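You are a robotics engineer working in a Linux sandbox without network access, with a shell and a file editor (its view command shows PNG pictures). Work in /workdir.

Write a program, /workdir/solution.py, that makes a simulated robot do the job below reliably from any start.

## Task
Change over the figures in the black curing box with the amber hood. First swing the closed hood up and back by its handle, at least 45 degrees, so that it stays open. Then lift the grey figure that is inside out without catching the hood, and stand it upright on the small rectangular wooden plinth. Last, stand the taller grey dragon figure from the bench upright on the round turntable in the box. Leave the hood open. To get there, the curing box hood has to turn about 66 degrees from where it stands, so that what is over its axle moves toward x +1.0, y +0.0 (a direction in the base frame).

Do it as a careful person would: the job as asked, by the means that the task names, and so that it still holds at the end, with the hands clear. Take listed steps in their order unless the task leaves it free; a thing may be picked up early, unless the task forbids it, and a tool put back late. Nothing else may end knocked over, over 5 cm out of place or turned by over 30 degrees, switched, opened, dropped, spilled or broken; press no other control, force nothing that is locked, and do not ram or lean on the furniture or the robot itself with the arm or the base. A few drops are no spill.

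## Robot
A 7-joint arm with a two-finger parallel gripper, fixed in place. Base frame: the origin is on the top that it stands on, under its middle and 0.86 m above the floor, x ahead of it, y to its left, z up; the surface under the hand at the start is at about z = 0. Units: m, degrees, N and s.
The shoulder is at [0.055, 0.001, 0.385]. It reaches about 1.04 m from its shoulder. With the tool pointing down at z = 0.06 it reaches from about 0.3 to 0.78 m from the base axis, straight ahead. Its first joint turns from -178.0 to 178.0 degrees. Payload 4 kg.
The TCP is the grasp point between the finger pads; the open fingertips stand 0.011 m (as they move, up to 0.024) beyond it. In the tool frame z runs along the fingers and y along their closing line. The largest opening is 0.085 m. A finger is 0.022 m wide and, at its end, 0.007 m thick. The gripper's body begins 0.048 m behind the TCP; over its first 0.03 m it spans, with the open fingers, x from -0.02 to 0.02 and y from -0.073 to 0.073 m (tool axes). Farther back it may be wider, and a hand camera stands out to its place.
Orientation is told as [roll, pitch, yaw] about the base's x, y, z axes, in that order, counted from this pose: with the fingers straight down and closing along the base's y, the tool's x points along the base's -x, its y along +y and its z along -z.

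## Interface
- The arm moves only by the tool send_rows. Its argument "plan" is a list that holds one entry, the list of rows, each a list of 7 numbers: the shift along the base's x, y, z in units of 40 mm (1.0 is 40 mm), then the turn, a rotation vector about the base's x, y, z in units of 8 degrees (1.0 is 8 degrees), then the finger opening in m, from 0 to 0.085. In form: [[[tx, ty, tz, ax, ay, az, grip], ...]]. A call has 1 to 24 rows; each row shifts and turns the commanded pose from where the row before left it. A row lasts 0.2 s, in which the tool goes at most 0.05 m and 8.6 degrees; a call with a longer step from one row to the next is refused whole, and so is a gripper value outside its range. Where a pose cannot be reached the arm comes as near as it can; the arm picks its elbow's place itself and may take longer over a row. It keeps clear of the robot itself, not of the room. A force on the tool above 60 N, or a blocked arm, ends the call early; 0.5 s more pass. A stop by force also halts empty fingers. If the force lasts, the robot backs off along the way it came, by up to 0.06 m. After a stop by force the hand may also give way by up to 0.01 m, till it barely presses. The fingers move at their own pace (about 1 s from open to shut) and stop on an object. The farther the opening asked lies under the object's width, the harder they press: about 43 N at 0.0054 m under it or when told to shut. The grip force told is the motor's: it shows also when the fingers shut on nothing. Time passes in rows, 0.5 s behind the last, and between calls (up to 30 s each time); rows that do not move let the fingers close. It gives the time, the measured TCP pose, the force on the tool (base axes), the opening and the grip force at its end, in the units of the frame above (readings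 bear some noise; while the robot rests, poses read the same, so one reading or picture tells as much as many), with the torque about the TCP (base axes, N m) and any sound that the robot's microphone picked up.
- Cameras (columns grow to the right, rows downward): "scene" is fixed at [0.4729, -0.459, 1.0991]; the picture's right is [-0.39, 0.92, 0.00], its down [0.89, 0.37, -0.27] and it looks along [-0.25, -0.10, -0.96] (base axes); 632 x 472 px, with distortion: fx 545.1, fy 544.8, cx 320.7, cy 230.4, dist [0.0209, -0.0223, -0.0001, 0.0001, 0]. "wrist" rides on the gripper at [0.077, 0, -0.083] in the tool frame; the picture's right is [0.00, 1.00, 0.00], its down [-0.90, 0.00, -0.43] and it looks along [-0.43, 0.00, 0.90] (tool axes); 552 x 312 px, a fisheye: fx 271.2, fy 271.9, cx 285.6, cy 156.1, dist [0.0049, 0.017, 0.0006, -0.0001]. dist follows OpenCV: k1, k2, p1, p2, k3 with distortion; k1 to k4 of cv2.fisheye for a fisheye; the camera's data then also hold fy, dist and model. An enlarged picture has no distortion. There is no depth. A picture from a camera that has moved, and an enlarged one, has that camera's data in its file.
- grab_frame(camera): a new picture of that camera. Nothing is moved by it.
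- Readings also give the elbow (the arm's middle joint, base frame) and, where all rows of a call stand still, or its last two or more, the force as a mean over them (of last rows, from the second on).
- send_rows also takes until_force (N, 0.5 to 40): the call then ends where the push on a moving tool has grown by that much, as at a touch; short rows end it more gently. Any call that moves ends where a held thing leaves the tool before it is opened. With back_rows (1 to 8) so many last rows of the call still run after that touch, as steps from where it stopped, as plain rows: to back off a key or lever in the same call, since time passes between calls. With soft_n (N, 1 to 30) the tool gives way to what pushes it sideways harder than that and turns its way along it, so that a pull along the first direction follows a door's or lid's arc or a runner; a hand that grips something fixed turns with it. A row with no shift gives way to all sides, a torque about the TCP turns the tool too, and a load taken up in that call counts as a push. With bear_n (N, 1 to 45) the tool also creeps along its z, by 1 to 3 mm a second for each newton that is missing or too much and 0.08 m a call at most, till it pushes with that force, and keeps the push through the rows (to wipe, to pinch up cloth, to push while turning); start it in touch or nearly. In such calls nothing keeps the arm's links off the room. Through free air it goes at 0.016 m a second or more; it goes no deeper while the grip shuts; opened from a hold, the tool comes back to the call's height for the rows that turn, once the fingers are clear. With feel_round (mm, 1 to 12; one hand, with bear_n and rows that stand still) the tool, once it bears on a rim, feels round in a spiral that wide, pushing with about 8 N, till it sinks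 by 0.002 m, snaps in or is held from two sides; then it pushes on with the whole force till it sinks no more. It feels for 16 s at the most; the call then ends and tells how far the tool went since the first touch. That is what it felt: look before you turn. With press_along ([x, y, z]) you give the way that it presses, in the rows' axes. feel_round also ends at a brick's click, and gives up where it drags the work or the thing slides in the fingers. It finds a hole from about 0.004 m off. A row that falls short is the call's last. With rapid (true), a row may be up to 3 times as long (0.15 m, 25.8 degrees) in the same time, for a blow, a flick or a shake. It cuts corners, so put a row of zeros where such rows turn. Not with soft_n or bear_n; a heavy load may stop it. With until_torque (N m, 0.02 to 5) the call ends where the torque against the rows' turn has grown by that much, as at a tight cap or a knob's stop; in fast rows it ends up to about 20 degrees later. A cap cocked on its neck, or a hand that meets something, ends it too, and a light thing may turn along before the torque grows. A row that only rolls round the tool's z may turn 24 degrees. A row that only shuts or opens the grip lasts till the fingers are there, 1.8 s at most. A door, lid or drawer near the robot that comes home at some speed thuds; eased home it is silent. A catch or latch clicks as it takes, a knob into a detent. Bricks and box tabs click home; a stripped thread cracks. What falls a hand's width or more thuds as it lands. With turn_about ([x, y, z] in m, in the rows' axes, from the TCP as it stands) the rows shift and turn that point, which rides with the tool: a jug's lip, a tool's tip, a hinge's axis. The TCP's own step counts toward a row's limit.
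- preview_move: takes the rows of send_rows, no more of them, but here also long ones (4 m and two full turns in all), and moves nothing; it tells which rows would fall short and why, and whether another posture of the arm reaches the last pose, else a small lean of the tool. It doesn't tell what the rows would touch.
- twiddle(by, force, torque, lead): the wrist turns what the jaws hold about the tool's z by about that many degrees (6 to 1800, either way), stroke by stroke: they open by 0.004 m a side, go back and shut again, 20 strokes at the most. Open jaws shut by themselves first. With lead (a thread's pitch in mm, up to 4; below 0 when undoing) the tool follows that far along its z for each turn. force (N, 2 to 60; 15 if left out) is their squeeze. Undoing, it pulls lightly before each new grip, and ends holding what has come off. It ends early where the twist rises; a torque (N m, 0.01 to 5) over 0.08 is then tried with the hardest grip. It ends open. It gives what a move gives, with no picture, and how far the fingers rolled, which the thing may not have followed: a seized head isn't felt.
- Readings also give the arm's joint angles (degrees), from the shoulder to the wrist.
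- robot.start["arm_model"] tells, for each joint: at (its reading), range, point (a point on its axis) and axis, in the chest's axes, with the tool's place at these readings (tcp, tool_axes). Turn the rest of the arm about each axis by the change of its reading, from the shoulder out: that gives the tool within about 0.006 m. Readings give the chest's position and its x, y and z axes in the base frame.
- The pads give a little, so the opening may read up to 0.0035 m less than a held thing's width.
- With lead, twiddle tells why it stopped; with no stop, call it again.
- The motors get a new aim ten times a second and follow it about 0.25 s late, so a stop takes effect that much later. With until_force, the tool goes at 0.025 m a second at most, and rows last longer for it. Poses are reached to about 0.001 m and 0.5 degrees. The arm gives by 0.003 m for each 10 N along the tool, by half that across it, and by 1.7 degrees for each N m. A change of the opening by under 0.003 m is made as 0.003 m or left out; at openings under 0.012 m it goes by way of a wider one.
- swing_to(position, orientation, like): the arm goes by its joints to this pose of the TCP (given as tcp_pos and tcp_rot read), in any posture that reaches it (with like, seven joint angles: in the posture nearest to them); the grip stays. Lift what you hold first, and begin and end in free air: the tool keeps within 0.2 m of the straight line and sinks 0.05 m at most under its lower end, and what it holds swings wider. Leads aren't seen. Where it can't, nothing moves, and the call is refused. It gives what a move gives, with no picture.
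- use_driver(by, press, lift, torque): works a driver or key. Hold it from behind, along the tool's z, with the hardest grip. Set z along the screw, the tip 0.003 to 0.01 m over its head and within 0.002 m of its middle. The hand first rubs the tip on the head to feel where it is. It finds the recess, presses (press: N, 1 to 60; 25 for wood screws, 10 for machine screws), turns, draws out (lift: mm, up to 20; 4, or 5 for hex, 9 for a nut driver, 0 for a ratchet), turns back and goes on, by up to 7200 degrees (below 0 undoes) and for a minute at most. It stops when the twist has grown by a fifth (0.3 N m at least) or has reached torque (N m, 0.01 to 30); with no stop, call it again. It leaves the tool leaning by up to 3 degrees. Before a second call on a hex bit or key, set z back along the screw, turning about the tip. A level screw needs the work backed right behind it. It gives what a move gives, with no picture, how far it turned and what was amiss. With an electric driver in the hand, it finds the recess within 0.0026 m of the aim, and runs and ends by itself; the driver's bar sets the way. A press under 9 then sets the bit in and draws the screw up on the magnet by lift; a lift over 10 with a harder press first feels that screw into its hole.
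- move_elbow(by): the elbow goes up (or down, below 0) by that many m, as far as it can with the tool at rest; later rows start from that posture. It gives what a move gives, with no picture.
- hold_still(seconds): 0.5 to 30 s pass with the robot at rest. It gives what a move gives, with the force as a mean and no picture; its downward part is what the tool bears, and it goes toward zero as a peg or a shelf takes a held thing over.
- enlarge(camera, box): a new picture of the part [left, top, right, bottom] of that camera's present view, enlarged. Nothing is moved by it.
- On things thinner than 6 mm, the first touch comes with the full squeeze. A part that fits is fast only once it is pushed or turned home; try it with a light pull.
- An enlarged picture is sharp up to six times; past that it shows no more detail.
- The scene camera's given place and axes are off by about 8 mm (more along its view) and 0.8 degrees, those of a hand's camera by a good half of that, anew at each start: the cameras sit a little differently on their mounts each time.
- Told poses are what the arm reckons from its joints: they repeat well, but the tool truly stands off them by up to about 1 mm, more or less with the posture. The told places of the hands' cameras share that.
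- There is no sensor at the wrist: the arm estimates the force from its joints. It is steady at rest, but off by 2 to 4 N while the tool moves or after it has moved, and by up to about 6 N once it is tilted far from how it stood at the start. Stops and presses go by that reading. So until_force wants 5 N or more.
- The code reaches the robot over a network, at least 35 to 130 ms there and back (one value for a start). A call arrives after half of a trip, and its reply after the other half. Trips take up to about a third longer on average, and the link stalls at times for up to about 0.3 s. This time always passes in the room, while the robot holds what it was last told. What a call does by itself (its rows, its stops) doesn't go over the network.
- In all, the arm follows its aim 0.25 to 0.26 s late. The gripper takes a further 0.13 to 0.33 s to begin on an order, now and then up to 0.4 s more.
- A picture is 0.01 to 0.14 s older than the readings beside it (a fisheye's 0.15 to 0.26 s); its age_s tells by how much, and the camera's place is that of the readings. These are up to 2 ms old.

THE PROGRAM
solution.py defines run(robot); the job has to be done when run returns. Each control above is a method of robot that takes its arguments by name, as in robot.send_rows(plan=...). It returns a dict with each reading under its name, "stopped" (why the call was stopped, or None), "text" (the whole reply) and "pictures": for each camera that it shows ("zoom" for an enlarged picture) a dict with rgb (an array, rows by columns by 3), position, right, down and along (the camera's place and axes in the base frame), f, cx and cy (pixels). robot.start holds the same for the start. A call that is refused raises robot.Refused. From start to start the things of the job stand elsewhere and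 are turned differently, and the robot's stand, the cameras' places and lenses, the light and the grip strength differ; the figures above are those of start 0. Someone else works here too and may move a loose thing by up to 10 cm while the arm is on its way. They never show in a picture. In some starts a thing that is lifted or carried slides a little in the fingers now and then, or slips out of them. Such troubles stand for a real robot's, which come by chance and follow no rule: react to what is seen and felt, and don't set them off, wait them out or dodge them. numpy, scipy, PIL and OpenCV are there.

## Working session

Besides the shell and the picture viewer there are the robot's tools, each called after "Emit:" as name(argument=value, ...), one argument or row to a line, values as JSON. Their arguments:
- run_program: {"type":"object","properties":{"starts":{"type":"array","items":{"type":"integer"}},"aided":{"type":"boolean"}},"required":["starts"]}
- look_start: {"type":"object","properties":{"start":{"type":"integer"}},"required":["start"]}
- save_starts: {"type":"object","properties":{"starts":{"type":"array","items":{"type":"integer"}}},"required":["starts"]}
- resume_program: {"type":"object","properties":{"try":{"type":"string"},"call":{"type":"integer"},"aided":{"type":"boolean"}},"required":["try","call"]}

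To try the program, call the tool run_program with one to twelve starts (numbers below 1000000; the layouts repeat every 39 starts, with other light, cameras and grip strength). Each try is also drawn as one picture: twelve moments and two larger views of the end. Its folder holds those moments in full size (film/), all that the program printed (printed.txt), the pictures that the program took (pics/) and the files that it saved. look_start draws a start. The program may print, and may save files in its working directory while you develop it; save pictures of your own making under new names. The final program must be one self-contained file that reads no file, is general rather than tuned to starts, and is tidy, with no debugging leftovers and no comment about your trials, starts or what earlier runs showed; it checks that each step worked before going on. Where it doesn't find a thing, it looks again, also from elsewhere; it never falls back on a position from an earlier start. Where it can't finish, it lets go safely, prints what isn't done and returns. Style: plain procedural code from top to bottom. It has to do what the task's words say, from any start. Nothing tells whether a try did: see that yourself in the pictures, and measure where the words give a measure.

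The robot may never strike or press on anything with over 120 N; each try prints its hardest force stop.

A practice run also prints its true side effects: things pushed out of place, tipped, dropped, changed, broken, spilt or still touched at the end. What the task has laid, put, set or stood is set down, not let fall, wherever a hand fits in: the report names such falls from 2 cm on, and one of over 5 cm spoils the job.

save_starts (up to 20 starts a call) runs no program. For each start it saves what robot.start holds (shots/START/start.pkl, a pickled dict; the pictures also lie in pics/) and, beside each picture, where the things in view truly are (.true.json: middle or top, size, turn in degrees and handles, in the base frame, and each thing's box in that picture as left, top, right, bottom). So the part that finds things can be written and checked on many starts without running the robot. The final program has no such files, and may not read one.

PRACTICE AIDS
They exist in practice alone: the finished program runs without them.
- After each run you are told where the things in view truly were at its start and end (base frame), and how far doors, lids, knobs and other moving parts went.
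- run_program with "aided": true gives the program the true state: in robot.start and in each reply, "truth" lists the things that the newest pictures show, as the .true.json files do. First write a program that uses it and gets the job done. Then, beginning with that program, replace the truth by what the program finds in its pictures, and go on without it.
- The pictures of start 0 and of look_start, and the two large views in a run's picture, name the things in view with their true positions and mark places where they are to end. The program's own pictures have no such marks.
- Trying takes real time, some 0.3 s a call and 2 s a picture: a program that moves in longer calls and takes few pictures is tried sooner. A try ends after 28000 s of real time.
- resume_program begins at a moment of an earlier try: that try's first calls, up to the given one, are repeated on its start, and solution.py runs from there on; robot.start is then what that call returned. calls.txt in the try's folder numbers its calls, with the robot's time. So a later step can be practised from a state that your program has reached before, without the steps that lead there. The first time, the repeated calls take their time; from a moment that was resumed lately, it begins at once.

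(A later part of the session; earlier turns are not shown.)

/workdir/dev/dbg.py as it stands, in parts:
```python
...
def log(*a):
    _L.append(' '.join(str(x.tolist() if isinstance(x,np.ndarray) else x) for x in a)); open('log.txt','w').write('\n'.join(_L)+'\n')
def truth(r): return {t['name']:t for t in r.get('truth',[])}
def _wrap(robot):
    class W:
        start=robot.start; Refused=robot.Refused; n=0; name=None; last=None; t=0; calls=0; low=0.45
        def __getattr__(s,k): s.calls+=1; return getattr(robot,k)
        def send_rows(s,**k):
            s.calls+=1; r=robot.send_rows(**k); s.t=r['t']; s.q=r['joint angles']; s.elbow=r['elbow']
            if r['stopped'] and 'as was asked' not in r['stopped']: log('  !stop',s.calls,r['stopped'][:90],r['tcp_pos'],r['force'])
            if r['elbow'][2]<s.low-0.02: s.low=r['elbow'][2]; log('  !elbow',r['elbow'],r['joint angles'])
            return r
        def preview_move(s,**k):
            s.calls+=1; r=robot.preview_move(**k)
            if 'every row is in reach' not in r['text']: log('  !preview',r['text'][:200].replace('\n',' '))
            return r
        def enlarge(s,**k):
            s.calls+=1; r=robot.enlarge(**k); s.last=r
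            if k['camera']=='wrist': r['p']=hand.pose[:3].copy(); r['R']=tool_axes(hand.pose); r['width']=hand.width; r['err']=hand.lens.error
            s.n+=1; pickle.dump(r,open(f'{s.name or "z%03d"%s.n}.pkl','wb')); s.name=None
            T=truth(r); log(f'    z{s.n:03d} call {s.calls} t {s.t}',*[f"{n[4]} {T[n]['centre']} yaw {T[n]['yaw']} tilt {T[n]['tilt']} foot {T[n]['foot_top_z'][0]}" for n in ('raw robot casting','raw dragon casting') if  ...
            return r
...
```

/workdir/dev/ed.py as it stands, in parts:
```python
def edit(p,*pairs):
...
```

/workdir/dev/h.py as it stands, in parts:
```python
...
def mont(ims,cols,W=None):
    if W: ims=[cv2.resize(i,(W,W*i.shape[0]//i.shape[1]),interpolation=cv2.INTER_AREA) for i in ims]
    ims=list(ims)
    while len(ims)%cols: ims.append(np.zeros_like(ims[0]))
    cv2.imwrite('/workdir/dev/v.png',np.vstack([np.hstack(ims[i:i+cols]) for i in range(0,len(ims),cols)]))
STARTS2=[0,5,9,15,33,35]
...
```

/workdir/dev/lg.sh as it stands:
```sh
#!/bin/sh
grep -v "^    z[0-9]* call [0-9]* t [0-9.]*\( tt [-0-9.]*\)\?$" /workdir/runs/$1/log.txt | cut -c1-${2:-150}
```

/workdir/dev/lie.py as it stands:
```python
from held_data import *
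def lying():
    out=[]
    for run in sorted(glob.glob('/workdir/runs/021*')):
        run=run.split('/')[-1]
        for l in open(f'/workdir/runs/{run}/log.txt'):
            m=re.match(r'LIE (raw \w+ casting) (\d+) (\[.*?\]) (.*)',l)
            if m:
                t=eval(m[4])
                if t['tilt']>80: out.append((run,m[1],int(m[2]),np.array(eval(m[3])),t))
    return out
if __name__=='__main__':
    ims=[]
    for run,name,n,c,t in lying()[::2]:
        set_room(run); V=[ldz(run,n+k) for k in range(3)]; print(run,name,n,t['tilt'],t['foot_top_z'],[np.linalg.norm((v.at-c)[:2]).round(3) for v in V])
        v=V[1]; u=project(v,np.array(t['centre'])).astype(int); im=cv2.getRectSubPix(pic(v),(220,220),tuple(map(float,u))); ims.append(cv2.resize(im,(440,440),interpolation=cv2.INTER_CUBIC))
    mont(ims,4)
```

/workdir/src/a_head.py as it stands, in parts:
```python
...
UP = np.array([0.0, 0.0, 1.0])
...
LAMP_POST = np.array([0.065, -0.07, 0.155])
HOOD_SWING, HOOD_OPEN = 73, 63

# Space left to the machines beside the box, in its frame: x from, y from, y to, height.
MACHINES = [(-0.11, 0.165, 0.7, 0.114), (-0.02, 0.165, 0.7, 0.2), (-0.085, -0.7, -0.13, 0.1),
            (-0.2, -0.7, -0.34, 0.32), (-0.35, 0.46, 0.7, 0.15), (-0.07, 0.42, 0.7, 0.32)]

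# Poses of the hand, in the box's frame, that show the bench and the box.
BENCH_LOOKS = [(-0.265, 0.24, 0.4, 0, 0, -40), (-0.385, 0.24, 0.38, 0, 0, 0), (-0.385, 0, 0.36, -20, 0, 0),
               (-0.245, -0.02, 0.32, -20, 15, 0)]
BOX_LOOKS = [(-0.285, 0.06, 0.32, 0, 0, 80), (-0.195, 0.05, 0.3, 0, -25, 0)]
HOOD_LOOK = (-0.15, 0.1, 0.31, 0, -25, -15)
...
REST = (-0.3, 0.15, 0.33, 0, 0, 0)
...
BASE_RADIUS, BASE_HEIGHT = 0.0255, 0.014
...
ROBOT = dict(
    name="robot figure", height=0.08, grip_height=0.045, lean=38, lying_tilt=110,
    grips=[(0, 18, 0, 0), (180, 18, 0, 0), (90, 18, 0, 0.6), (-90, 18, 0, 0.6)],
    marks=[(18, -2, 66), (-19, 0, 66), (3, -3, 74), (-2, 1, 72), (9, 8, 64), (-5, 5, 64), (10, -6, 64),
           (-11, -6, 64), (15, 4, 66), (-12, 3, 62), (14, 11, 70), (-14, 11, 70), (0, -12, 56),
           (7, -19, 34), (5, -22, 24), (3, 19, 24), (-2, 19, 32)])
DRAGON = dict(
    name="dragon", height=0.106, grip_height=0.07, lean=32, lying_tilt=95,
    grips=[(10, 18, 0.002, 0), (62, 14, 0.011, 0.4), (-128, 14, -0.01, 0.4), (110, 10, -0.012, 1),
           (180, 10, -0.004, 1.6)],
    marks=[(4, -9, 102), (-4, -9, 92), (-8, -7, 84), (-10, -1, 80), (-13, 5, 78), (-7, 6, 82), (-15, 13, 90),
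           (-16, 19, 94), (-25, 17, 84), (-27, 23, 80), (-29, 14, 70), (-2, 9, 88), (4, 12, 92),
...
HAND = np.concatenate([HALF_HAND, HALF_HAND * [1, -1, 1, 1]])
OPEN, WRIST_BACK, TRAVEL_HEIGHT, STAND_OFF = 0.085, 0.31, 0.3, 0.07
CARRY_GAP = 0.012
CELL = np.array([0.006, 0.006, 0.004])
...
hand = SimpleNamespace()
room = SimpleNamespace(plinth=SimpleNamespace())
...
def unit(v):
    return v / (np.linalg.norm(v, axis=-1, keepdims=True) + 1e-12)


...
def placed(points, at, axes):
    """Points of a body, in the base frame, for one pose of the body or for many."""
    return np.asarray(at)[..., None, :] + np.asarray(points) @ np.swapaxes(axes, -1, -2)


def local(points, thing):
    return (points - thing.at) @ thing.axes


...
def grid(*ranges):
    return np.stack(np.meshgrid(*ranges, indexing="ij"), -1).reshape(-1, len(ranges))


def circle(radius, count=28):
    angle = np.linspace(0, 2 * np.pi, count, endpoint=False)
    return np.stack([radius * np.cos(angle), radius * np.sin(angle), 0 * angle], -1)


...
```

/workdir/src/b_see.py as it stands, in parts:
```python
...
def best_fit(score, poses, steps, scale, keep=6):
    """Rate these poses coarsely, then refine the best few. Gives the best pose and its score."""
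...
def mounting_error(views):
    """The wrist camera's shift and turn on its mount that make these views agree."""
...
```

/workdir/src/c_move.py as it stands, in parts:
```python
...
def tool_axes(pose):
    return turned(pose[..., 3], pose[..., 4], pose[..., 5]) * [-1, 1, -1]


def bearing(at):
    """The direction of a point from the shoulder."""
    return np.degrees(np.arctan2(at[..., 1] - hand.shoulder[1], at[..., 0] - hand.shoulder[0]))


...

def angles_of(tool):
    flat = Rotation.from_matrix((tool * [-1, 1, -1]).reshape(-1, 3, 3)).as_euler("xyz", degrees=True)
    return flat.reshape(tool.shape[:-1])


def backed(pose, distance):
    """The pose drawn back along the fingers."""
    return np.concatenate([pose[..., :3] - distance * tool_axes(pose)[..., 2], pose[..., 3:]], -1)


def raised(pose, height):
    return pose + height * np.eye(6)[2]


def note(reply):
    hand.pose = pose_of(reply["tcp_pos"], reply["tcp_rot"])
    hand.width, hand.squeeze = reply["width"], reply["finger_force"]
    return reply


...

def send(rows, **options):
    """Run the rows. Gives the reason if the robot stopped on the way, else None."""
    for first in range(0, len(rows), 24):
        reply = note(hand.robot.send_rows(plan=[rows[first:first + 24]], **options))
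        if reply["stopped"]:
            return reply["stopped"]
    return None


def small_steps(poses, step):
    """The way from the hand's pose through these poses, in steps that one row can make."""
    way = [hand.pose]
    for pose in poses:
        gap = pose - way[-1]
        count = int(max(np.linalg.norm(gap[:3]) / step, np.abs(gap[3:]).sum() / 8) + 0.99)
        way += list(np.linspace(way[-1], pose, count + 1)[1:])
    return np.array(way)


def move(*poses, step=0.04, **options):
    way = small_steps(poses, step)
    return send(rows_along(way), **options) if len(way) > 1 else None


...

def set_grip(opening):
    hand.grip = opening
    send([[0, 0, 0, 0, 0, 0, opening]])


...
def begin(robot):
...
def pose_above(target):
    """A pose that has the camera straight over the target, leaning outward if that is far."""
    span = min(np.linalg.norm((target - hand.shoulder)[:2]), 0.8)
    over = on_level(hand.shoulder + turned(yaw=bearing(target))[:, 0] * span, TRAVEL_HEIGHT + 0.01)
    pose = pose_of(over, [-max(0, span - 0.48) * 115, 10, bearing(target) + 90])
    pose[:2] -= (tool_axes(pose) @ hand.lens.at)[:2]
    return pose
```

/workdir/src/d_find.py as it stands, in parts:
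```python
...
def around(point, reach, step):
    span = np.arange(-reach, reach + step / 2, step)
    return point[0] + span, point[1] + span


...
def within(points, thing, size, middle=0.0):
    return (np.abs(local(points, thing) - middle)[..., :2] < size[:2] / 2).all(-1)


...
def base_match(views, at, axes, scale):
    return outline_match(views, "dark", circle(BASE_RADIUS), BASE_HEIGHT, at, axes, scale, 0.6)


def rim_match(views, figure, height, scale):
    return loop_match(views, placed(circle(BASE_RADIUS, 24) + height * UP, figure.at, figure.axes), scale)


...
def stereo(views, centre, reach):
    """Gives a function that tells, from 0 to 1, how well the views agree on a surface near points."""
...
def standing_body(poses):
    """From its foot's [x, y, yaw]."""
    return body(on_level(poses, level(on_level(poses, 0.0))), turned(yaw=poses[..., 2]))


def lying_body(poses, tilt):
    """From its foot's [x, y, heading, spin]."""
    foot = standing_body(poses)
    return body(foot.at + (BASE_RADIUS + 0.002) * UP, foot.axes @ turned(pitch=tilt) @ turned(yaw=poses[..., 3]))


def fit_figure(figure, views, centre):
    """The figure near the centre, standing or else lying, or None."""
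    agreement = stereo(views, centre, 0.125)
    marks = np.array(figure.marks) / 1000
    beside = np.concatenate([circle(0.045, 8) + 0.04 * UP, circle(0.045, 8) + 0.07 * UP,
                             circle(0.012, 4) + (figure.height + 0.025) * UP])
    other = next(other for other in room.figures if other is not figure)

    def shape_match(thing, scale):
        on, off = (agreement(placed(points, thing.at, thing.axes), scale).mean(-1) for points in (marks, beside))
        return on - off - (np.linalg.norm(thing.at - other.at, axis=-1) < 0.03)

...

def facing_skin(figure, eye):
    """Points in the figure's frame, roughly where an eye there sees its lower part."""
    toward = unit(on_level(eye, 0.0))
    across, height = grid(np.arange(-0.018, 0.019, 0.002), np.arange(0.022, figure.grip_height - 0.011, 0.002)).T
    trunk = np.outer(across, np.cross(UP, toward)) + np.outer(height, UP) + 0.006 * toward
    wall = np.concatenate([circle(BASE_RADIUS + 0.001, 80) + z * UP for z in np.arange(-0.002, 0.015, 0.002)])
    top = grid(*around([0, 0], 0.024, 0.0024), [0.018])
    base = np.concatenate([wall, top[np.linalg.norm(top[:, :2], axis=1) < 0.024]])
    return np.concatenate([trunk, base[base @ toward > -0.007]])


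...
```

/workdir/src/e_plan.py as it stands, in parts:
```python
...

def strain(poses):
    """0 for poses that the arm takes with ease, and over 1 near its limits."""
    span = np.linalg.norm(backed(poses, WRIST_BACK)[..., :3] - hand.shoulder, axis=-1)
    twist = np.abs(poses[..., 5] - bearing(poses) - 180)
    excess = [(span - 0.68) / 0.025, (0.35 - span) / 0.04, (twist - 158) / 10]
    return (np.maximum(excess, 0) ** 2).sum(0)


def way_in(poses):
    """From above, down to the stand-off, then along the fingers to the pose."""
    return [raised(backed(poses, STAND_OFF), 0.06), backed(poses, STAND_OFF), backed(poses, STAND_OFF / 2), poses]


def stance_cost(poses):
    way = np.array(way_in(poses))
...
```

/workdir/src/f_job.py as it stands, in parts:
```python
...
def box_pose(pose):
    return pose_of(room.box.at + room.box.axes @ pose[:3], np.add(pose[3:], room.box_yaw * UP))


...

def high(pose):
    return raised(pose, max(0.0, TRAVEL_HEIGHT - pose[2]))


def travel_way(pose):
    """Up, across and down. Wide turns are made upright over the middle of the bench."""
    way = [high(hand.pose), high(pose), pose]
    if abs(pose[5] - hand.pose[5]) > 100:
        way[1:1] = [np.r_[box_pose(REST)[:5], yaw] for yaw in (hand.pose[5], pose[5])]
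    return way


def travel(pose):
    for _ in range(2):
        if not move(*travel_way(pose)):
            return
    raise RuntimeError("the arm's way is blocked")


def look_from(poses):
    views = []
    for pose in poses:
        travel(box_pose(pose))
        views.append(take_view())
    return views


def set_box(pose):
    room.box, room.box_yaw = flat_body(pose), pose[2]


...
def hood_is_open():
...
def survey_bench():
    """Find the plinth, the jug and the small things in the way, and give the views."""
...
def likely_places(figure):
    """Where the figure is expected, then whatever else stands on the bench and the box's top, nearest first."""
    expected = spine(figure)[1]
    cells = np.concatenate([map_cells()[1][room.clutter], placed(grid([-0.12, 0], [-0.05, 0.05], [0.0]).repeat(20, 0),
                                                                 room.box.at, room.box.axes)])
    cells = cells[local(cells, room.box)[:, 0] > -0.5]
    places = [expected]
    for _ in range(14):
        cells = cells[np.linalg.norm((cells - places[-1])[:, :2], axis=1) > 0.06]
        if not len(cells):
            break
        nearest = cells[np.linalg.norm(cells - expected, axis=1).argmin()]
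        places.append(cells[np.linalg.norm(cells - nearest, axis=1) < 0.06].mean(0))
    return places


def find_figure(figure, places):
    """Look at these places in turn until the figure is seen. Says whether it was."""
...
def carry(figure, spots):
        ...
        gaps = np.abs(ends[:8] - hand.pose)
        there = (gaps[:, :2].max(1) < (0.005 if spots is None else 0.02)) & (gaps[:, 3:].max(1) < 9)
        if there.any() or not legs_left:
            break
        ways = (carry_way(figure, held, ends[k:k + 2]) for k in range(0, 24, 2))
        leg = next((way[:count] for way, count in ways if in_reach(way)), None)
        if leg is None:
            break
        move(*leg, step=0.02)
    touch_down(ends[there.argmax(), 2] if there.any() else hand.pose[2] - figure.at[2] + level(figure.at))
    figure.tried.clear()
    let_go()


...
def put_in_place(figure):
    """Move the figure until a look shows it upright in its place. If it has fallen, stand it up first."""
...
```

```bash
cd /workdir/dev; cat > /tmp/e.py <<'EOF'
import sys; sys.path.insert(0,'/workdir/dev')
from ed import edit
edit('d_find.py',(("def fit_figure","def facing_skin"),'''def shape_match(figure, agreement, thing, scale):
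    """How well the stereo views show the figure's marks, with free air round them, at this pose."""
    beside = np.concatenate([circle(0.045, 8) + 0.04 * UP, circle(0.045, 8) + 0.07 * UP,
                             circle(0.012, 4) + (figure.height + 0.025) * UP])
    on, off = (agreement(placed(points, thing.at, thing.axes), scale).mean(-1)
               for points in (np.array(figure.marks) / 1000, beside))
    other = next(other for other in room.figures if other is not figure)
    return on - off - (np.linalg.norm(thing.at - other.at, axis=-1) < 0.03)


def fit_standing(figure, views, agreement, centre):
    def score(poses, scale):
        thing = standing_body(poses)
        return shape_match(figure, agreement, thing, scale) + rim_match(views, thing, BASE_HEIGHT, scale)

    poses = grid(*around(centre, 0.072, 0.004), np.arange(0, 360, 15))
    poses = poses[np.argsort(-shape_match(figure, agreement, standing_body(poses), 0.003))[:6000]]
    pose, rating = best_fit(score, poses, [0.004, 0.004, 15], 0.003)
    shape = shape_match(figure, agreement, standing_body(pose), 0.0012)
    log("fit", figure.name, pose.round(3), round(shape, 2), round(rating, 2))
    return standing_body(pose), rating * (shape > 0.42)


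def fit_lying(figure, views, agreement, centre):
    def foot_match(poses, scale):
        thing = lying_body(poses, figure.lying_tilt)
        return base_match(views, thing.at, thing.axes, scale)

    def score(poses, scale):
        return shape_match(figure, agreement, lying_body(poses, figure.lying_tilt), scale) + 2 * foot_match(poses, scale)

    poses = grid(*around(centre, 0.095, 0.005), np.arange(0, 360, 15), [0.0])
    poses = poses[np.argsort(-foot_match(poses, 0.004))[:400], None] + np.outer(range(0, 360, 30), [0, 0, 0, 1])
    pose, rating = best_fit(score, poses.reshape(-1, 4), [0.005, 0.005, 15, 30], 0.003)
    foot = foot_match(pose, 0.0012)
    log("lying", figure.name, pose.round(3), round(rating - 2 * foot, 2), round(foot, 2))
    return lying_body(pose, figure.lying_tilt) if foot > 0.45 and rating - 2 * foot > 0.33 else None


def fit_figure(figure, views, centre):
    """The figure near the centre, or None. Unless it clearly stands, it may have fallen."""
    agreement = stereo(views, centre, 0.125)
    standing, rating = fit_standing(figure, views, agreement, centre)
    if rating > 1.15:
        return standing
    return fit_lying(figure, views, agreement, centre) or (standing if rating > 0.82 else None)


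'''))
edit('c_move.py',
('''    hand.width, hand.squeeze = reply["width"], reply["finger_force"]
''','''    hand.width, hand.squeeze, hand.elbow = reply["width"], reply["finger_force"], np.array(reply["elbow"])
'''),
(('def send(rows','def small_steps'),'''def send(rows, **options):
    """Run the rows. Says whether the robot stopped or fell short on the way."""
    for first in range(0, len(rows), 24):
        reply = note(hand.robot.send_rows(plan=[rows[first:first + 24]], **options))
        if reply["stopped"] or "out of reach" in reply["text"]:
            return True
    return False


'''),
("if len(way) > 1 else None","if len(way) > 1 else False"),
('def set_grip(','''def keep_elbow_up():
    """An elbow that has drifted to the side would sweep the shelves when the arm folds."""
    arm = unit(backed(hand.pose, WRIST_BACK)[:3] - hand.shoulder)
    side = unit(np.cross(UP, arm))
    upper_arm = hand.elbow - hand.shoulder
    if abs(upper_arm @ side) > 0.6 * upper_arm @ np.cross(arm, side):
        note(hand.robot.move_elbow(by=0.2))


def set_grip('''))
edit('f_job.py',
(('def high(pose)','def look_from'),'''def high(pose):
    """The pose at the height for travelling, drawn toward the shoulder if it is out of reach there."""
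    pose = raised(pose, max(0.0, TRAVEL_HEIGHT - pose[2]))
    arm = backed(pose, WRIST_BACK)[:3] - hand.shoulder
    excess = np.linalg.norm(arm[:2]) - np.sqrt(LONGEST_ARM ** 2 - arm[2] ** 2)
    return pose - max(0.0, excess) * np.r_[unit(arm[:2]), 0, 0, 0, 0]


def travel_way(pose):
    """Up, across and down. Wide turns are made upright over the middle of the bench."""
    way = [high(hand.pose), high(pose), pose]
    if abs(pose[5] - hand.pose[5]) > 100:
        way[1:1] = [np.r_[box_pose(REST)[:5], yaw] for yaw in (hand.pose[5], pose[5])]
    return way


def travel(pose):
    for _ in range(3):
        keep_elbow_up()
        if not move(*travel_way(pose)):
            return
    raise RuntimeError("the arm's way is blocked")


'''),
("    cells = cells[local(cells, room.box)[:, 0] > -0.5]\n","    cells = cells[within(cells, room.box, BENCH_SIZE, BENCH_MIDDLE)]\n"),
("        move(*leg, step=0.02)\n","        keep_elbow_up()\n        move(*leg, step=0.02)\n"))
edit('a_head.py',("OPEN, WRIST_BACK, TRAVEL_HEIGHT, STAND_OFF = 0.085, 0.31, 0.3, 0.07\n","OPEN, WRIST_BACK, LONGEST_ARM, TRAVEL_HEIGHT, STAND_OFF = 0.085, 0.31, 0.71, 0.3, 0.07\n"),
("HOOD_SWING, HOOD_OPEN = 73, 63\n","HOOD_SWING, HOOD_OPEN = 73, 63\nBENCH_SIZE, BENCH_MIDDLE = np.array([0.52, 0.8, 0.0]), np.array([-0.24, 0.0, 0.0])\n"))
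EOF
python3 /tmp/e.py; python3 - <<'EOF'
s=open('/workdir/dev/dbg.py').read()
s=s.replace("""            if r['elbow'][2]<s.low-0.02: s.low=r['elbow'][2]; log('  !elbow',r['elbow'],r['joint angles'])
""","""            if 'out of reach' in r['text']: log('  !short',s.calls,[l for l in r['text'].split('\\n') if 'out of reach' in l][0][48:],r['tcp_pos'],r['tcp_rot'])
            if r['elbow'][0]>0.36: log('  !elbow',s.calls,r['elbow'],r['joint angles'])
""").replace("        def preview_move(","""        def move_elbow(s,**k):
            s.calls+=1; r=robot.move_elbow(**k); log('  lift',s.calls,hand.elbow.round(2),np.round(r['elbow'],2),'j3',s.q[2],r['joint angles'][2],'j7',r['joint angles'][6],(1000*(r['tcp_pos']-hand.pose[:3])).round()); return r
        def preview_move(""").replace("low=0.45","q=[0]*7")
open('/workdir/dev/dbg.py','w').write(s)
EOF
cat > g3.py <<'EOF'

# ---- resume shim: hood open, figures anywhere
def _run(robot):
    r=robot.grab_frame(camera='wrist'); st=dict(robot.send_rows(plan=[[[0,0,0,0,0,0,0.085]]])); st['pictures']=r['pictures']; type(robot).start=st
    begin(robot); T=truth(robot.grab_frame(camera='scene')); T.update(truth(r)); set_box(np.array([0.465,T['curing box hood']['pivot'][1],0]))
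    hand.lens.error=mounting_error(look_from(BENCH_LOOKS+BOX_LOOKS)); hood_is_open(); survey_bench(); T.update(truth(robot.grab_frame(camera='scene')))
    rf = SimpleNamespace(**ROBOT, at=np.r_[T['raw robot casting']['centre'][:2],0]+[0.02,0.02,0], axes=np.eye(3), goal=room.plinth, tried=[])
    dragon = SimpleNamespace(**DRAGON, at=np.r_[T['raw dragon casting']['centre'][:2],0]-[0.02,0.02,0], axes=np.eye(3), goal=room.box, tried=[])
    room.figures=[rf,dragon]
    try:
        find_figure(dragon,likely_places(dragon)); put_in_place(rf); survey_bench(); put_in_place(dragon)
    except RuntimeError as e: log('ERR',e)
EOF
./mk.sh dev/g3.py; python3 - <<'EOF'
import sys; sys.path.insert(0,'/workdir/dev')
from h import *
hand.shoulder=np.array([0.055,0,0.385])
for y0 in (-0.64,-0.69):
    set_box(np.array([0.465,y0,0]))
    print([np.linalg.norm(backed(box_pose(p),WRIST_BACK)[:3]-hand.shoulder).round(3) for p in BENCH_LOOKS+BOX_LOOKS+[HOOD_LOOK,REST]+[np.add(pose, [0.04, -0.04, -0.03, 0, 0, 15]) for pose in BENCH_LOOKS]])
print([np.linalg.norm(backed(pose_above(np.array([0.055,-r,0]))+[0,-0.033,0,0,0,0],WRIST_BACK)[:3]-hand.shoulder).round(3) for r in (0.3,0.5,0.6,0.7,0.8,0.9,1.0)])
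EOF
wc -l ../runs/021_start{13,34,11}/calls.txt
```

```text
1241 solution.py
[np.float64(0.535), np.float64(0.504), np.float64(0.597), np.float64(0.641), np.float64(0.642), np.float64(0.627), np.float64(0.562), np.float64(0.563), np.float64(0.561), np.float64(0.523), np.float64(0.625), np.float64(0.657)]
[np.float64(0.574), np.float64(0.544), np.float64(0.642), np.float64(0.685), np.float64(0.687), np.float64(0.675), np.float64(0.608), np.float64(0.607), np.float64(0.601), np.float64(0.566), np.float64(0.672), np.float64(0.701)]
  198 ../runs/021_start13/calls.txt
  203 ../runs/021_start34/calls.txt
  207 ../runs/021_start11/calls.txt
  608 totalTraceback (most recent call last):
  File "<stdin>", line 7, in <module>
  File "src", line 405, in pose_above
AttributeError: 'types.SimpleNamespace' object has no attribute 'lens'
```

```bash
cd /workdir/dev
python3 - <<'EOF'
import sys; sys.path.insert(0,'/workdir/dev')
from h import *
hand.shoulder=np.array([0.055,0,0.385]); hand.lens=SimpleNamespace(at=np.array([0.077,0,-0.083]))
print([np.linalg.norm(backed(pose_above(np.array([0.055,-r,0]))+[0,-0.033,0,0,0,0],WRIST_BACK)[:3]-hand.shoulder).round(3) for r in (0.3,0.5,0.6,0.7,0.8,0.9,1.0)])
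EOF
```

```text
[np.float64(0.421), np.float64(0.584), np.float64(0.63), np.float64(0.676), np.float64(0.725), np.float64(0.725), np.float64(0.725)]
```

Emit:
resume_program(
  try="021_start34",
  call=203,
  aided=true,
)

```text
start 34: the program ran to its end; ended at 615 s after 239 calls; force stops 0; side effects: none; picture: runs/023_start34/film.png
truly, at the start (base frame, m): curing box hood middle [0.464, -0.64, 0.125], turned to -0.0 degrees (shut 0.0, open 85.0); statue plinth middle [0.049, -0.572, 0.013], turned -174.0 degrees; raw dragon casting middle [0.13, -0.687, 0.053], turned -76.0 degrees; water jug middle [0.145, -0.33, 0.073], turned -90.0 degrees
truly, at the end (base frame, m): curing box hood middle [0.603, -0.64, 0.158], turned to 71.2 degrees (shut 0.0, open 85.0); raw robot casting middle [0.058, -0.565, 0.061], turned -140.0 degrees; statue plinth middle [0.049, -0.572, 0.013], turned -174.0 degrees; raw dragon casting middle [0.465, -0.638, 0.101], turned -131.0 degrees; curing box turntable top top [0.465, -0.64, 0.048], turned -83.0 degrees; curing box turntable middle [0.465, -0.64, 0.045], turned to -7.0 degrees (shut 0.0, open 360.0); paint mixer shake button middle [0.415, -0.83, 0.063], slid to -0.0 (shut 0.0, open 0.002); paint mixer spinning cup middle [0.485, -0.86, 0.069], turned to 0.0 degrees (shut 0.0, open 360.0); curing box start button middle [0.32, -0.57, 0.043], slid to -0.0 (shut 0.0, open 0.002); bright paint pot middle [0.652, -0.578, 0.583], turned -93.0 degrees; bright paint pot middle [0.652, -0.535, 0.583], turned -80.0 degrees; cleaning tank middle [0.52, -0.37, 0.118], turned 0.0 degrees; bright paint pot middle [0.245, -0.77, 0.023], turned 0.0 degrees; bright paint pot middle [0.652,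 -0.492, 0.583], turned -67.0 degrees; ultrasonic bath start button middle [0.392, -0.365, 0.103], slid to -0.0 (shut 0.0, open 0.002); bright paint pot middle [0.245, -0.82, 0.023], turned 0.0 degrees
truly, parts that move: curing box hood turns from 0 (shut) to 85 (open) degrees: -0 at the start, -0 to 73 on the way, 71.2 at the end; ultrasonic bath start button slides from 0 (shut) to 2 (open) mm: -0 at the start, -0 to -0 on the way, -0 at the end; ultrasonic bath time knob turns from 0 (shut) to 60 (open) degrees: 0 at the start, 0 to 0 on the way, 0 at the end; curing box start button slides from 0 (shut) to 2 (open) mm: -0 at the start, -0 to -0 on the way, -0 at the end; paint mixer shake button slides from 0 (shut) to 2 (open) mm: -0 at the start, -0 to -0 on the way, -0 at the end; badge press lever turns from 0 (shut) to 35 (open) degrees: -0 at the start, -0 to -0 on the way, -0 at the end; paint mixer spinning cup turns from 0 (shut) to 360 (open) degrees: 0 at the start, 0 to 0 on the way, 0 at the end; badge press ram slides from 0 (shut) to 87 (open) mm: -0 at the start, -0 to -0 on the way, -0 at the end
solution.py:814: UserWarning: Gimbal lock detected. Setting third angle to zero since it is not possible to uniquely determine all angles.
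  cost = cost[best] + [set_down_poses(in_tool(figure, pose), pose, spots)[1][0] for pose in poses[best]]
```

```bash
cd /workdir; dev/lg.sh 023_start34 200 | grep -v "plinth\|^jug\|^pregrip\|^hood\|change" | sed 's/ r \[\([^]]*\)\] yaw [-0-9.]* / r \1 /; s/ d \[\([^]]*\)\] yaw [-0-9.]* / d \1 /; s/0\././g; s/,//g; s/ call [0-9]* t [0-9.]*//' | cut -c1-130
```

```text
fit dragon [.239 -.438 138.45] .15 .48
lying dragon [.243 -.429 24.0 26.4] .73 .72
fit dragon [.241 -.434 217.5] .13 .4
lying dragon [.244 -.428 238.95 22.5] .63 .49
fit robot figure [.137 -.593 -7.5] .39 .76
lying robot figure [.119 -.595 12.0 105.0] .6 .45
fit robot figure [.238 -.439 199.95] .41 .72
lying robot figure [.123 -.593 13.5 271.5] .63 .49
fit robot figure [.137 -.594 -6.45] .37 .74
lying robot figure [.119 -.595 14.25 105.0] .57 .59
grasp [.131 -.592 .031 .0 -3.0 194.25] rel -95 [2.09 2.48] [2.09]
last look .29
closed .0516 26.5
    z029 r .153 -.586 .017 tilt 111 foot -.02 d .217 -.473 .021 tilt 97 foot -.023 tt -82.0
held .81 .81 [.152 -.586 .015] tilt 110
    z030 r .153 -.586 .029 tilt 111 foot -.008 d .217 -.473 .021 tilt 97 foot -.023 tt -82.0
at [.131 -.592 .043 .1 -3.3 194.1] .0516 27
held .95 .95 [.152 -.586 .027] tilt 110
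way .013 [.06 -.56] [.057 -.561 .058 -.195 63.699 119.1] drop .037 leg .16 .24
    z031 r .085 -.579 .079 tilt 58 foot .038 d .217 -.473 .021 tilt 97 foot -.023 tt -82.0
at [.063 -.567 .07 -.1 22.3 152.2] .0516 27
held .62 .67 [.085 -.578 .079] tilt 52
way .004 [.06 -.57] [.057 -.561 .059 -3.962 58.536 122.2] drop .014 leg .07 .07
    z032 r .064 -.573 .081 tilt 22 foot .036 d .217 -.473 .021 tilt 97 foot -.023 tt -82.0
at [.057 -.561 .059 -3.6 58.6 122.6] .0516 26
held .59 .68 [.065 -.572 .083] tilt 15
touch 4 .0516
  lift 110 [-.34 -.12 .4] [-.18 -.3 .55] j3 -55.4 -5.1 j7 4.7 [.0 -1.0 -.0]
fit robot figure [.058 -.566 22.2] .69 1.29
fit dragon [.239 -.437 103.95] .13 .41
lying dragon [.244 -.429 24.0 26.1] .7 .68
grasp [.237 -.441 .033 .0 -36.0 6.0] rel -80 [1.45 1.89] [1.45]
last look .5
closed .0516 27.3
    z045 r .058 -.565 .061 tilt 0 foot .025 d .218 -.473 .021 tilt 97 foot -.023 tt -82.0
held .77 .77 [.217 -.475 .023] tilt 95
    z046 r .058 -.565 .061 tilt 0 foot .025 d .217 -.473 .033 tilt 97 foot -.011 tt -82.0
at [.237 -.441 .045 -.2 -36.0 6.1] .0516 27
held .88 .88 [.217 -.475 .034] tilt 95
way .012 [.24 -.49] [.245 -.484 .033 -.041 51.0 75.1] drop .043 leg .05 .16
  lift 157 [-.01 -.4 .49] [.05 -.4 .52] j3 -37.3 -16.9 j7 -35.7 [.0 -.0 .0]
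    z047 r .058 -.565 .061 tilt 0 foot .025 d .218 -.525 .051 tilt 97 foot .008 tt -82.0
at [.237 -.493 .064 -.2 -36.0 6.1] .0516 26
held .75 .75 [.217 -.527 .053] tilt 95
way .007 [.24 -.48] [.245 -.484 .029 -.041 51.0 75.1] drop .031 leg .11 .11
  !stop 162 stopped in row 18: the arm was blocked (forearm on something outside); the commanded pose  [.2393 -.4866 .0393] [-7.3 
  !elbow 162 [.4588 -.1049 .4661] [-13.8 78.2 45.7 12.0 -1.6 -2.9 -74.3]
  !stop 163 stopped in row 1: the arm was blocked (forearm on something outside); the commanded pose i [.2404 -.4849 .037] [-6.5 .
  !elbow 163 [.4591 -.1059 .4671] [-13.9 78.1 45.4 12.0 -1.3 -21.1 -74.3]
    z048 r .058 -.565 .061 tilt 0 foot .025 d .237 -.5 .073 tilt 13 foot .012 tt -82.0
at [.24 -.485 .037 -1.1 48.3 72.8] .0516 27
held .22 .57 [.238 -.497 .076] tilt 10
  !stop 165 stopped in row 7: the arm was blocked (forearm on something outside); the commanded pose i [.2399 -.4906 .0305] [-1.9 
  !elbow 165 [.4598 -.1089 .456] [-14.3 79.6 45.2 119.0 -12.1 -21.7 -74.8]
touch 13 .0513
  !stop 166 stopped in row 5: the arm was blocked (forearm on something outside); the commanded pose i [.2397 -.4963 .0334] [-1.5 
  !elbow 166 [.4598 -.11 .4549] [-14.4 79.8 45.4 118.4 -14.0 -21.2 -75.5]
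touch 16 .0513
  !elbow 167 [.4599 -.112 .4558] [-14.6 79.7 44.8 118.1 -13.5 -2.3 -75.4]
  !stop 168 stopped in row 3: the arm was blocked (forearm on something outside); the commanded pose i [.2238 -.4883 .0417] [-2.1 
  !elbow 168 [.46 -.1059 .4591] [-13.8 79.2 46.0 12.3 -14.7 -2.5 -75.2]
  lift 169 [.46 -.11 .46] [.37 -.23 .54] j3 46.0 15.5 j7 -21.3 [.0 -.0 .0]
fit dragon [.234 -.5 279.3] .72 1.29
grasp [.24 -.509 .074 .0 -32.0 48.0] rel -129 [1.62 1.64] [1.62]
last look .68
closed .05 26.6
    z058 r .058 -.565 .061 tilt 0 foot .025 d .233 -.498 .053 tilt 0 foot .0 tt -82.0
held .52 .97 [.233 -.498 .053] tilt 1
    z059 r .058 -.565 .061 tilt 0 foot .025 d .232 -.499 .059 tilt 5 foot .003 tt -82.0
at [.239 -.508 .086 .0 -32.4 48.0] .05 26
held .14 .9 [.232 -.499 .059] tilt 4
way .031 [.22 -.55] [.461 -.651 .14 -1.511 -36.236 -2.0] drop .062 leg .06 .44
  lift 207 [-.05 -.4 .47] [.01 -.4 .52] j3 -54.3 -3.8 j7 126.0 [.0 .0 -.0]
    z060 r .058 -.565 .061 tilt 0 foot .025 d .219 -.549 .067 tilt 4 foot .012 tt -82.0
at [.224 -.559 .094 .0 -32.9 42.9] .05 26
held .95 .95 [.218 -.549 .067] tilt 4
way .029 [.22 -.55] [.461 -.651 .14 -1.511 -36.236 -2.1] drop .062 leg .14 .39
  lift 212 [-.02 -.4 .47] [-.02 -.4 .47] j3 -42.9 -42.9 j7 118.8 [.0 .0 -.0]
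    z061 r .058 -.565 .061 tilt 0 foot .025 d .238 -.641 .065 tilt 1 foot .012 tt -82.0
at [.233 -.652 .092 -1.6 -35.9 -2.5] .0497 26
held .7 .7 [.237 -.641 .065] tilt 0
way .014 [.24 -.64] [.461 -.651 .14 -1.6 -35.9 -2.5] drop .052 leg .17 .23
  lift 217 [-.1 -.38 .45] [-.07 -.39 .49] j3 -6.9 -41.8 j7 87.9 [.0 -.0 -1.0]
    z062 r .058 -.565 .061 tilt 0 foot .025 d .404 -.64 .114 tilt 1 foot .06 tt -82.0
at [.399 -.65 .141 -1.6 -35.9 -2.5] .0497 26
held .69 .69 [.403 -.64 .113] tilt 0
way .003 [.4 -.64] [.461 -.651 .14 -1.6 -35.9 -2.5] drop .02 leg .06 .06
  lift 222 [.02 -.41 .48] [.05 -.4 .51] j3 -58.7 -42.0 j7 72.7 [.0 .0 -.0]
    z063 r .058 -.565 .061 tilt 0 foot .025 d .465 -.641 .113 tilt 1 foot .059 tt -82.0
at [.461 -.651 .14 -1.6 -35.9 -2.5] .0497 26
held .68 .68 [.465 -.641 .113] tilt 0
touch 0 .0489
  lift 229 [.03 -.4 .5] [.06 -.39 .54] j3 -59.4 -41.5 j7 69.5 [.0 -.0 .0]
  lift 233 [.22 -.32 .6] [.26 -.28 .63] j3 -42.3 -11.1 j7 69.1 [-.0 .0 .0]
fit dragon [.464 -.638 229.2] .55 1.06
lying dragon [.472 -.609 277.5 261.0] .44 .17
end 615.3
```

```bash
cd /workdir/dev; cat > /tmp/e.py <<'EOF'
import sys; sys.path.insert(0,'/workdir/dev')
from ed import edit
edit('e_plan.py',(("def strain","def way_in"),'''def strain(poses):
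    """0 for poses that the arm takes with ease, elbow up, and over 1 near its limits."""
    arm, fingers = backed(poses, WRIST_BACK)[..., :3] - hand.shoulder, tool_axes(poses)[..., 2]
    span = np.linalg.norm(arm, axis=-1)
    along = np.clip((FOREARM ** 2 + span ** 2 - UPPER_ARM ** 2) / (2 * FOREARM * span), -1, 1)[..., None]
    forearm = along * unit(arm) + np.sqrt(1 - along ** 2) * unit(np.cross(arm, np.cross(arm, UP)))
    bend, lean = np.degrees(np.arccos(np.clip([(forearm * fingers).sum(-1), -fingers[..., 2]], -1, 1)))
    twist = np.abs(poses[..., 5] - bearing(poses) - 180)
    excess = [(span - 0.68) / 0.025, (0.42 - span) / 0.04, (twist - 158) / 10, (30 - bend) / 8, (bend - 108) / 8,
              (lean - 44) / 8]
    return (np.maximum(excess, 0) ** 2).sum(0)


'''))
edit('c_move.py',(("def angles_of","def backed"),'''def angles_of(tool):
    m = tool * [-1, 1, -1]
    return np.degrees(np.stack([np.arctan2(m[..., 2, 1], m[..., 2, 2]), -np.arcsin(np.clip(m[..., 2, 0], -1, 1)),
                                np.arctan2(m[..., 1, 0], m[..., 0, 0])], -1))


'''),("[:2]), 0.8)","[:2]), 0.78)"),("* 115, 10","* 120, 10"))
edit('a_head.py',("OPEN, WRIST_BACK, LONGEST_ARM, TRAVEL_HEIGHT, STAND_OFF = 0.085, 0.31, 0.71, 0.3, 0.07\nCARRY_GAP = 0.012\n","UPPER_ARM, FOREARM, WRIST_BACK, LONGEST_ARM = 0.42, 0.314, 0.31, 0.71\nOPEN, TRAVEL_HEIGHT, STAND_OFF, CARRY_GAP = 0.085, 0.3, 0.07, 0.012\n"))
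EOF
python3 /tmp/e.py; ./mk.sh dev/g3.py;  python3 t11.py 2>&1 | grep grasp | cut -c1-70
```

```text
1247 solution.py
    rob grasp [-38. -20.] rel -176 1.85 end [-38. -20.] 1.81 leg 15 z 
    dra grasp [-32. 104.] rel 22 2.93 end [-32. -21.] 1.74 leg 13 z [2
    rob grasp [-38.  -4.] rel -88 2.18 end [-38. -19.] 1.57 leg 15 z [
    dra grasp [-32. 256.] rel 109 4.51 end [-32.  -9.] 2.23 leg 18 z [
    rob grasp [-38. -12.] rel 12 2.37 end [-38.  -7.] 1.97 leg 15 z [6
    dra grasp [-32. -24.] rel 178 2.57 end [-32. -24.] 0.94 leg 13 z [
    rob grasp [-38. -24.] rel -100 1.88 end [-38. -24.] 1.06 leg 16 z 
    dra grasp [-32.  44.] rel 112 2.46 end [-32.  -6.] 1.41 leg 22 z [
    rob grasp [-38.   8.] rel -157 3.0 end [-38.   8.] 1.58 leg 16 z [
    dra grasp [-39. 256.] rel -174 4.44 end [-39.   1.] 2.12 leg 15 z 
    rob grasp [-38. -24.] rel 1 1.56 end [-38. -34.] 1.54 leg 15 z [60
    dra grasp [-32.  52.] rel 12 2.4 end [-32.  -3.] 2.37 leg 16 z [60
```

Emit:
resume_program(
  try="021_start13",
  call=198,
  aided=true,
)

```text
start 13: the program ran to its end; ended at 666 s after 264 calls; force stops 0; side effects: none; picture: runs/024_start13/film.png
truly, at the start (base frame, m): curing box hood middle [0.464, -0.64, 0.125], turned to -0.0 degrees (shut 0.0, open 85.0); statue plinth middle [0.1, -0.795, 0.013], turned -122.0 degrees; raw dragon casting middle [0.039, -0.508, 0.053], turned -153.0 degrees; water jug middle [0.145, -0.33, 0.073], turned -90.0 degrees
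truly, at the end (base frame, m): curing box hood middle [0.602, -0.64, 0.159], turned to 70.7 degrees (shut 0.0, open 85.0); raw robot casting middle [0.1, -0.796, 0.061], turned 154.0 degrees; statue plinth middle [0.1, -0.795, 0.013], turned -122.0 degrees; raw dragon casting middle [0.465, -0.643, 0.101], turned -9.0 degrees; curing box turntable top top [0.465, -0.64, 0.048], turned -90.0 degrees; curing box turntable middle [0.465, -0.64, 0.045], turned to 0.4 degrees (shut 0.0, open 360.0); paint mixer shake button middle [0.415, -0.83, 0.063], slid to -0.0 (shut 0.0, open 0.002); paint mixer spinning cup middle [0.485, -0.86, 0.069], turned to 0.0 degrees (shut 0.0, open 360.0); curing box start button middle [0.32, -0.57, 0.043], slid to -0.0 (shut 0.0, open 0.002); bright paint pot middle [0.652, -0.621, 0.583], turned -106.0 degrees; bright paint pot middle [0.652, -0.578, 0.583], turned -93.0 degrees; bright paint pot middle [0.652, -0.535, 0.583], turned -80.0 degrees; cleaning tank middle [0.52, -0.37, 0.118], turned 0.0 degrees; bright paint pot middle [0.652, -0.492, 0.583], turned -67.0 degrees; ultrasonic bath start button middle [0.392, -0.365, 0.103], slid to -0.0 (shut 0.0, open 0.002); badge press lever middle [0.348, -1.05, 0.331], turned to -0.0 degrees (shut 0.0, open 35.0)
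truly, parts that move: curing box hood turns from 0 (shut) to 85 (open) degrees: -0 at the start, -0 to 72.7 on the way, 70.7 at the end; ultrasonic bath start button slides from 0 (shut) to 2 (open) mm: -0 at the start, -0 to -0 on the way, -0 at the end; ultrasonic bath time knob turns from 0 (shut) to 60 (open) degrees: 0 at the start, 0 to 0 on the way, 0 at the end; curing box start button slides from 0 (shut) to 2 (open) mm: -0 at the start, -0 to -0 on the way, -0 at the end; paint mixer shake button slides from 0 (shut) to 2 (open) mm: -0 at the start, -0 to -0 on the way, -0 at the end; badge press lever turns from 0 (shut) to 35 (open) degrees: -0 at the start, -0 to -0 on the way, -0 at the end; paint mixer spinning cup turns from 0 (shut) to 360 (open) degrees: 0 at the start, 0 to 0 on the way, 0 at the end; badge press ram slides from 0 (shut) to 87 (open) mm: -0 at the start, -0 to -0 on the way, -0 at the end
```

```bash
cd /workdir; cat > dev/ls.sh <<'EOF'
#!/bin/sh
# short log: no truth lines unless $2
/workdir/dev/lg.sh $1 220 | grep -v "plinth now\|^jug\|^pregrip\|^hood\|change\|^way\|  lift\|^at \|^box" | sed 's/ r \[\([^]]*\)\] yaw [-0-9.]* / r \1 /; s/ d \[\([^]]*\)\] yaw [-0-9.]* / d \1 /; s/\([^0-9]\)0\./\1./g; s/,//g; s/ call [0-9]* t [0-9.]*//; s/ tt .*//' | { [ -n "$2" ] && cat || grep -v "^    z"; } | cut -c1-130 | awk '/^held/{printf "%s h(%s %s t%s)", "", $2,$3,$NF; h=1; next} {if(h)print ""; h=0; print}'
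EOF
chmod +x dev/ls.sh; dev/ls.sh 024_start13
```

```text
plinth [.1 -.795 .0] .87
fit dragon [.108 -.617 42.75] .16 .45
lying dragon [.118 -.615 198.0 27.0] .71 .63
fit dragon [.112 -.617 64.2] .14 .48
lying dragon [.117 -.616 198.0 22.5] .63 .54
fit robot figure [.166 -.511 162.3] .37 .69
lying robot figure [.182 -.509 201.3 135.0] .48 .57
grasp [.169 -.514 .03 -.0 42.0 201.3] rel 71 [3.66 4.53] [3.66]
last look .36
closed .0518 23.3
 h(.39 .53 t110) h(.87 .87 t110)
  !elbow 82 [.4081 -.212 .4889] [-30.4 75.1 44.0 94.8 2.9 23.0 80.4]
  !elbow 83 [.4081 -.212 .4889] [-30.4 75.1 44.0 94.8 2.8 23.0 80.4]
 h(.6 .71 t24)
  !elbow 85 [.409 -.215 .4798] [-30.6 76.4 43.7 94.0 2.7 22.7 79.7]
touch 2 .0518
  !elbow 86 [.409 -.215 .4798] [-30.5 76.4 43.7 94.2 2.7 22.5 79.7]
  !elbow 87 [.4179 -.171 .525] [-24.4 70.0 44.8 96.5 3.7 28.9 78.8]
plinth [.1 -.795 .0] .87
fit robot figure [.144 -.542 151.95] .78 1.4
grasp [.145 -.54 .049 .0 -38.0 236.0] rel -84 [1.81 1.83] [1.81]
last look .41
closed .0619 22.5
 h(.88 .88 t0) h(.77 .77 t0) h(.94 .94 t0) h(.88 .88 t1)
touch 0 .0619
fit robot figure [.1 -.797 150.45] .73 1.28
plinth [.1 -.795 .0] .82
fit dragon [.11 -.618 66.75] .13 .45
lying dragon [.117 -.616 197.25 29.4] .68 .66
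grasp [.106 -.619 .034 .0 -24.0 17.25] rel -81 [2.75 2.87] [2.75]
last look .52
closed .0511 22.9
 h(.6 .64 t95) h(.83 .83 t95)
  !elbow 185 [.3632 -.289 .425] [-42.6 83.9 49.2 64.1 -5.1 52.3 -102.0]
  !elbow 186 [.3638 -.289 .4239] [-42.5 84.0 49.2 64.2 -5.1 52.2 -102.0]
 h(.66 .66 t24)
  !elbow 188 [.3629 -.2909 .414] [-42.8 85.4 49.1 63.1 -5.4 52.1 -102.7]
touch 2 .0511
  !elbow 189 [.3631 -.2901 .414] [-42.7 85.3 49.1 63.4 -5.4 51.9 -102.6]
  !elbow 190 [.382 -.2639 .446] [-38.3 81.0 49.8 63.0 -4.9 58.5 -103.0]
plinth [.1 -.795 .0] .81
fit dragon [.176 -.6 219.0] .3 .28
lying dragon [.193 -.596 33.75 274.5] -.01 .44
fit dragon [.199 -.593 169.5] .78 1.36
grasp [.201 -.595 .075 .0 -25.0 176.0] rel -6 [2.6 2.66] [2.6]
last look .62
closed .0324 22.0
 h(.76 .76 t0) h(.83 .83 t0) h(.65 .65 t1) h(.7 .7 t0) h(.7 .7 t0) h(.77 .77 t0)
touch 0 .0324
fit dragon [.464 -.645 -11.25] .56 .86
lying dragon [.531 -.612 200.25 51.0] .32 .25
end 665.3
```

```bash
cd /workdir/dev; grep -n -B8 "fit dragon \[0.176" ../runs/024_start13/log.txt | cut -c1-100; grep -B12 "^touch 2 0.0511" ../runs/024_start13/log.txt | grep "z0\|^at\|held\|way" | sed 's/ r \[[^d]*d \[/ d [/' | cut -c1-130
```

```text
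132-    z056 call 200 t 580.2 tt -91.0
133-    z057 call 203 t 582.9 tt -91.0
134-plinth [0.1, -0.795, 0.0] 0.81
135-jug [0.145, -0.315, 0.0] [-0.0, -1.0] 0.8
136-    z058 call 206 t 586.4 tt -91.0
137-    z059 call 209 t 588.7 tt -91.0
138-    z060 call 212 t 590.9 tt -91.0
139-  plinth now [0.0, -2.0, 0.0] 0.85
140:fit dragon [0.176, -0.6, 219.0] 0.3 0.28
held 0.6 0.64 [0.067, -0.631, 0.023] tilt 95
    z052 call 183 t 554.3 d [0.069, -0.631, 0.033] yaw -60.0 tilt 97 foot -0.011 tt -91.0
at [0.106, -0.62, 0.046, 0.3, -23.6, 17.3] 0.0511 23
held 0.83 0.83 [0.067, -0.631, 0.035] tilt 95
way 0.004 [0.12, -0.62] [0.119, -0.616, 0.039, 0.325, 47.4, 17.3] drop 0.031 leg 0.07 0.07
    z053 call 187 t 560.1 d [0.097, -0.622, 0.071] yaw -133.0 tilt 26 foot 0.007 tt -91.0
at [0.12, -0.616, 0.039, 0.2, 47.2, 17.2] 0.0511 23
held 0.66 0.66 [0.097, -0.622, 0.074] tilt 24
```

```bash
cd /workdir/dev; cat > /tmp/e.py <<'EOF'
import sys; sys.path.insert(0,'/workdir/dev')
from ed import edit
edit('e_plan.py',("""    excess = [(span - 0.68)""","""    from_shelf = np.linalg.norm(local(hand.shoulder + arm, room.box)[..., :2] - SHELF_CORNER, axis=-1)
    excess = [(span - 0.68)"""),("(lean - 44) / 8]","(lean - 44) / 8, (0.29 - from_shelf) / 0.03]"),
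("and over 1 near its limits.","and over 1 near its limits or the shelf."))
edit('a_head.py',("(-0.07, 0.42, 0.7, 0.32)]\n","(-0.07, 0.42, 0.7, 0.32)]\nSHELF_CORNER = (-0.05, 0.46)\n"))
edit('d_find.py',("rating > 0.82","rating > 0.76"))
EOF
python3 /tmp/e.py; ./mk.sh
```

```text
1237 solution.py
```

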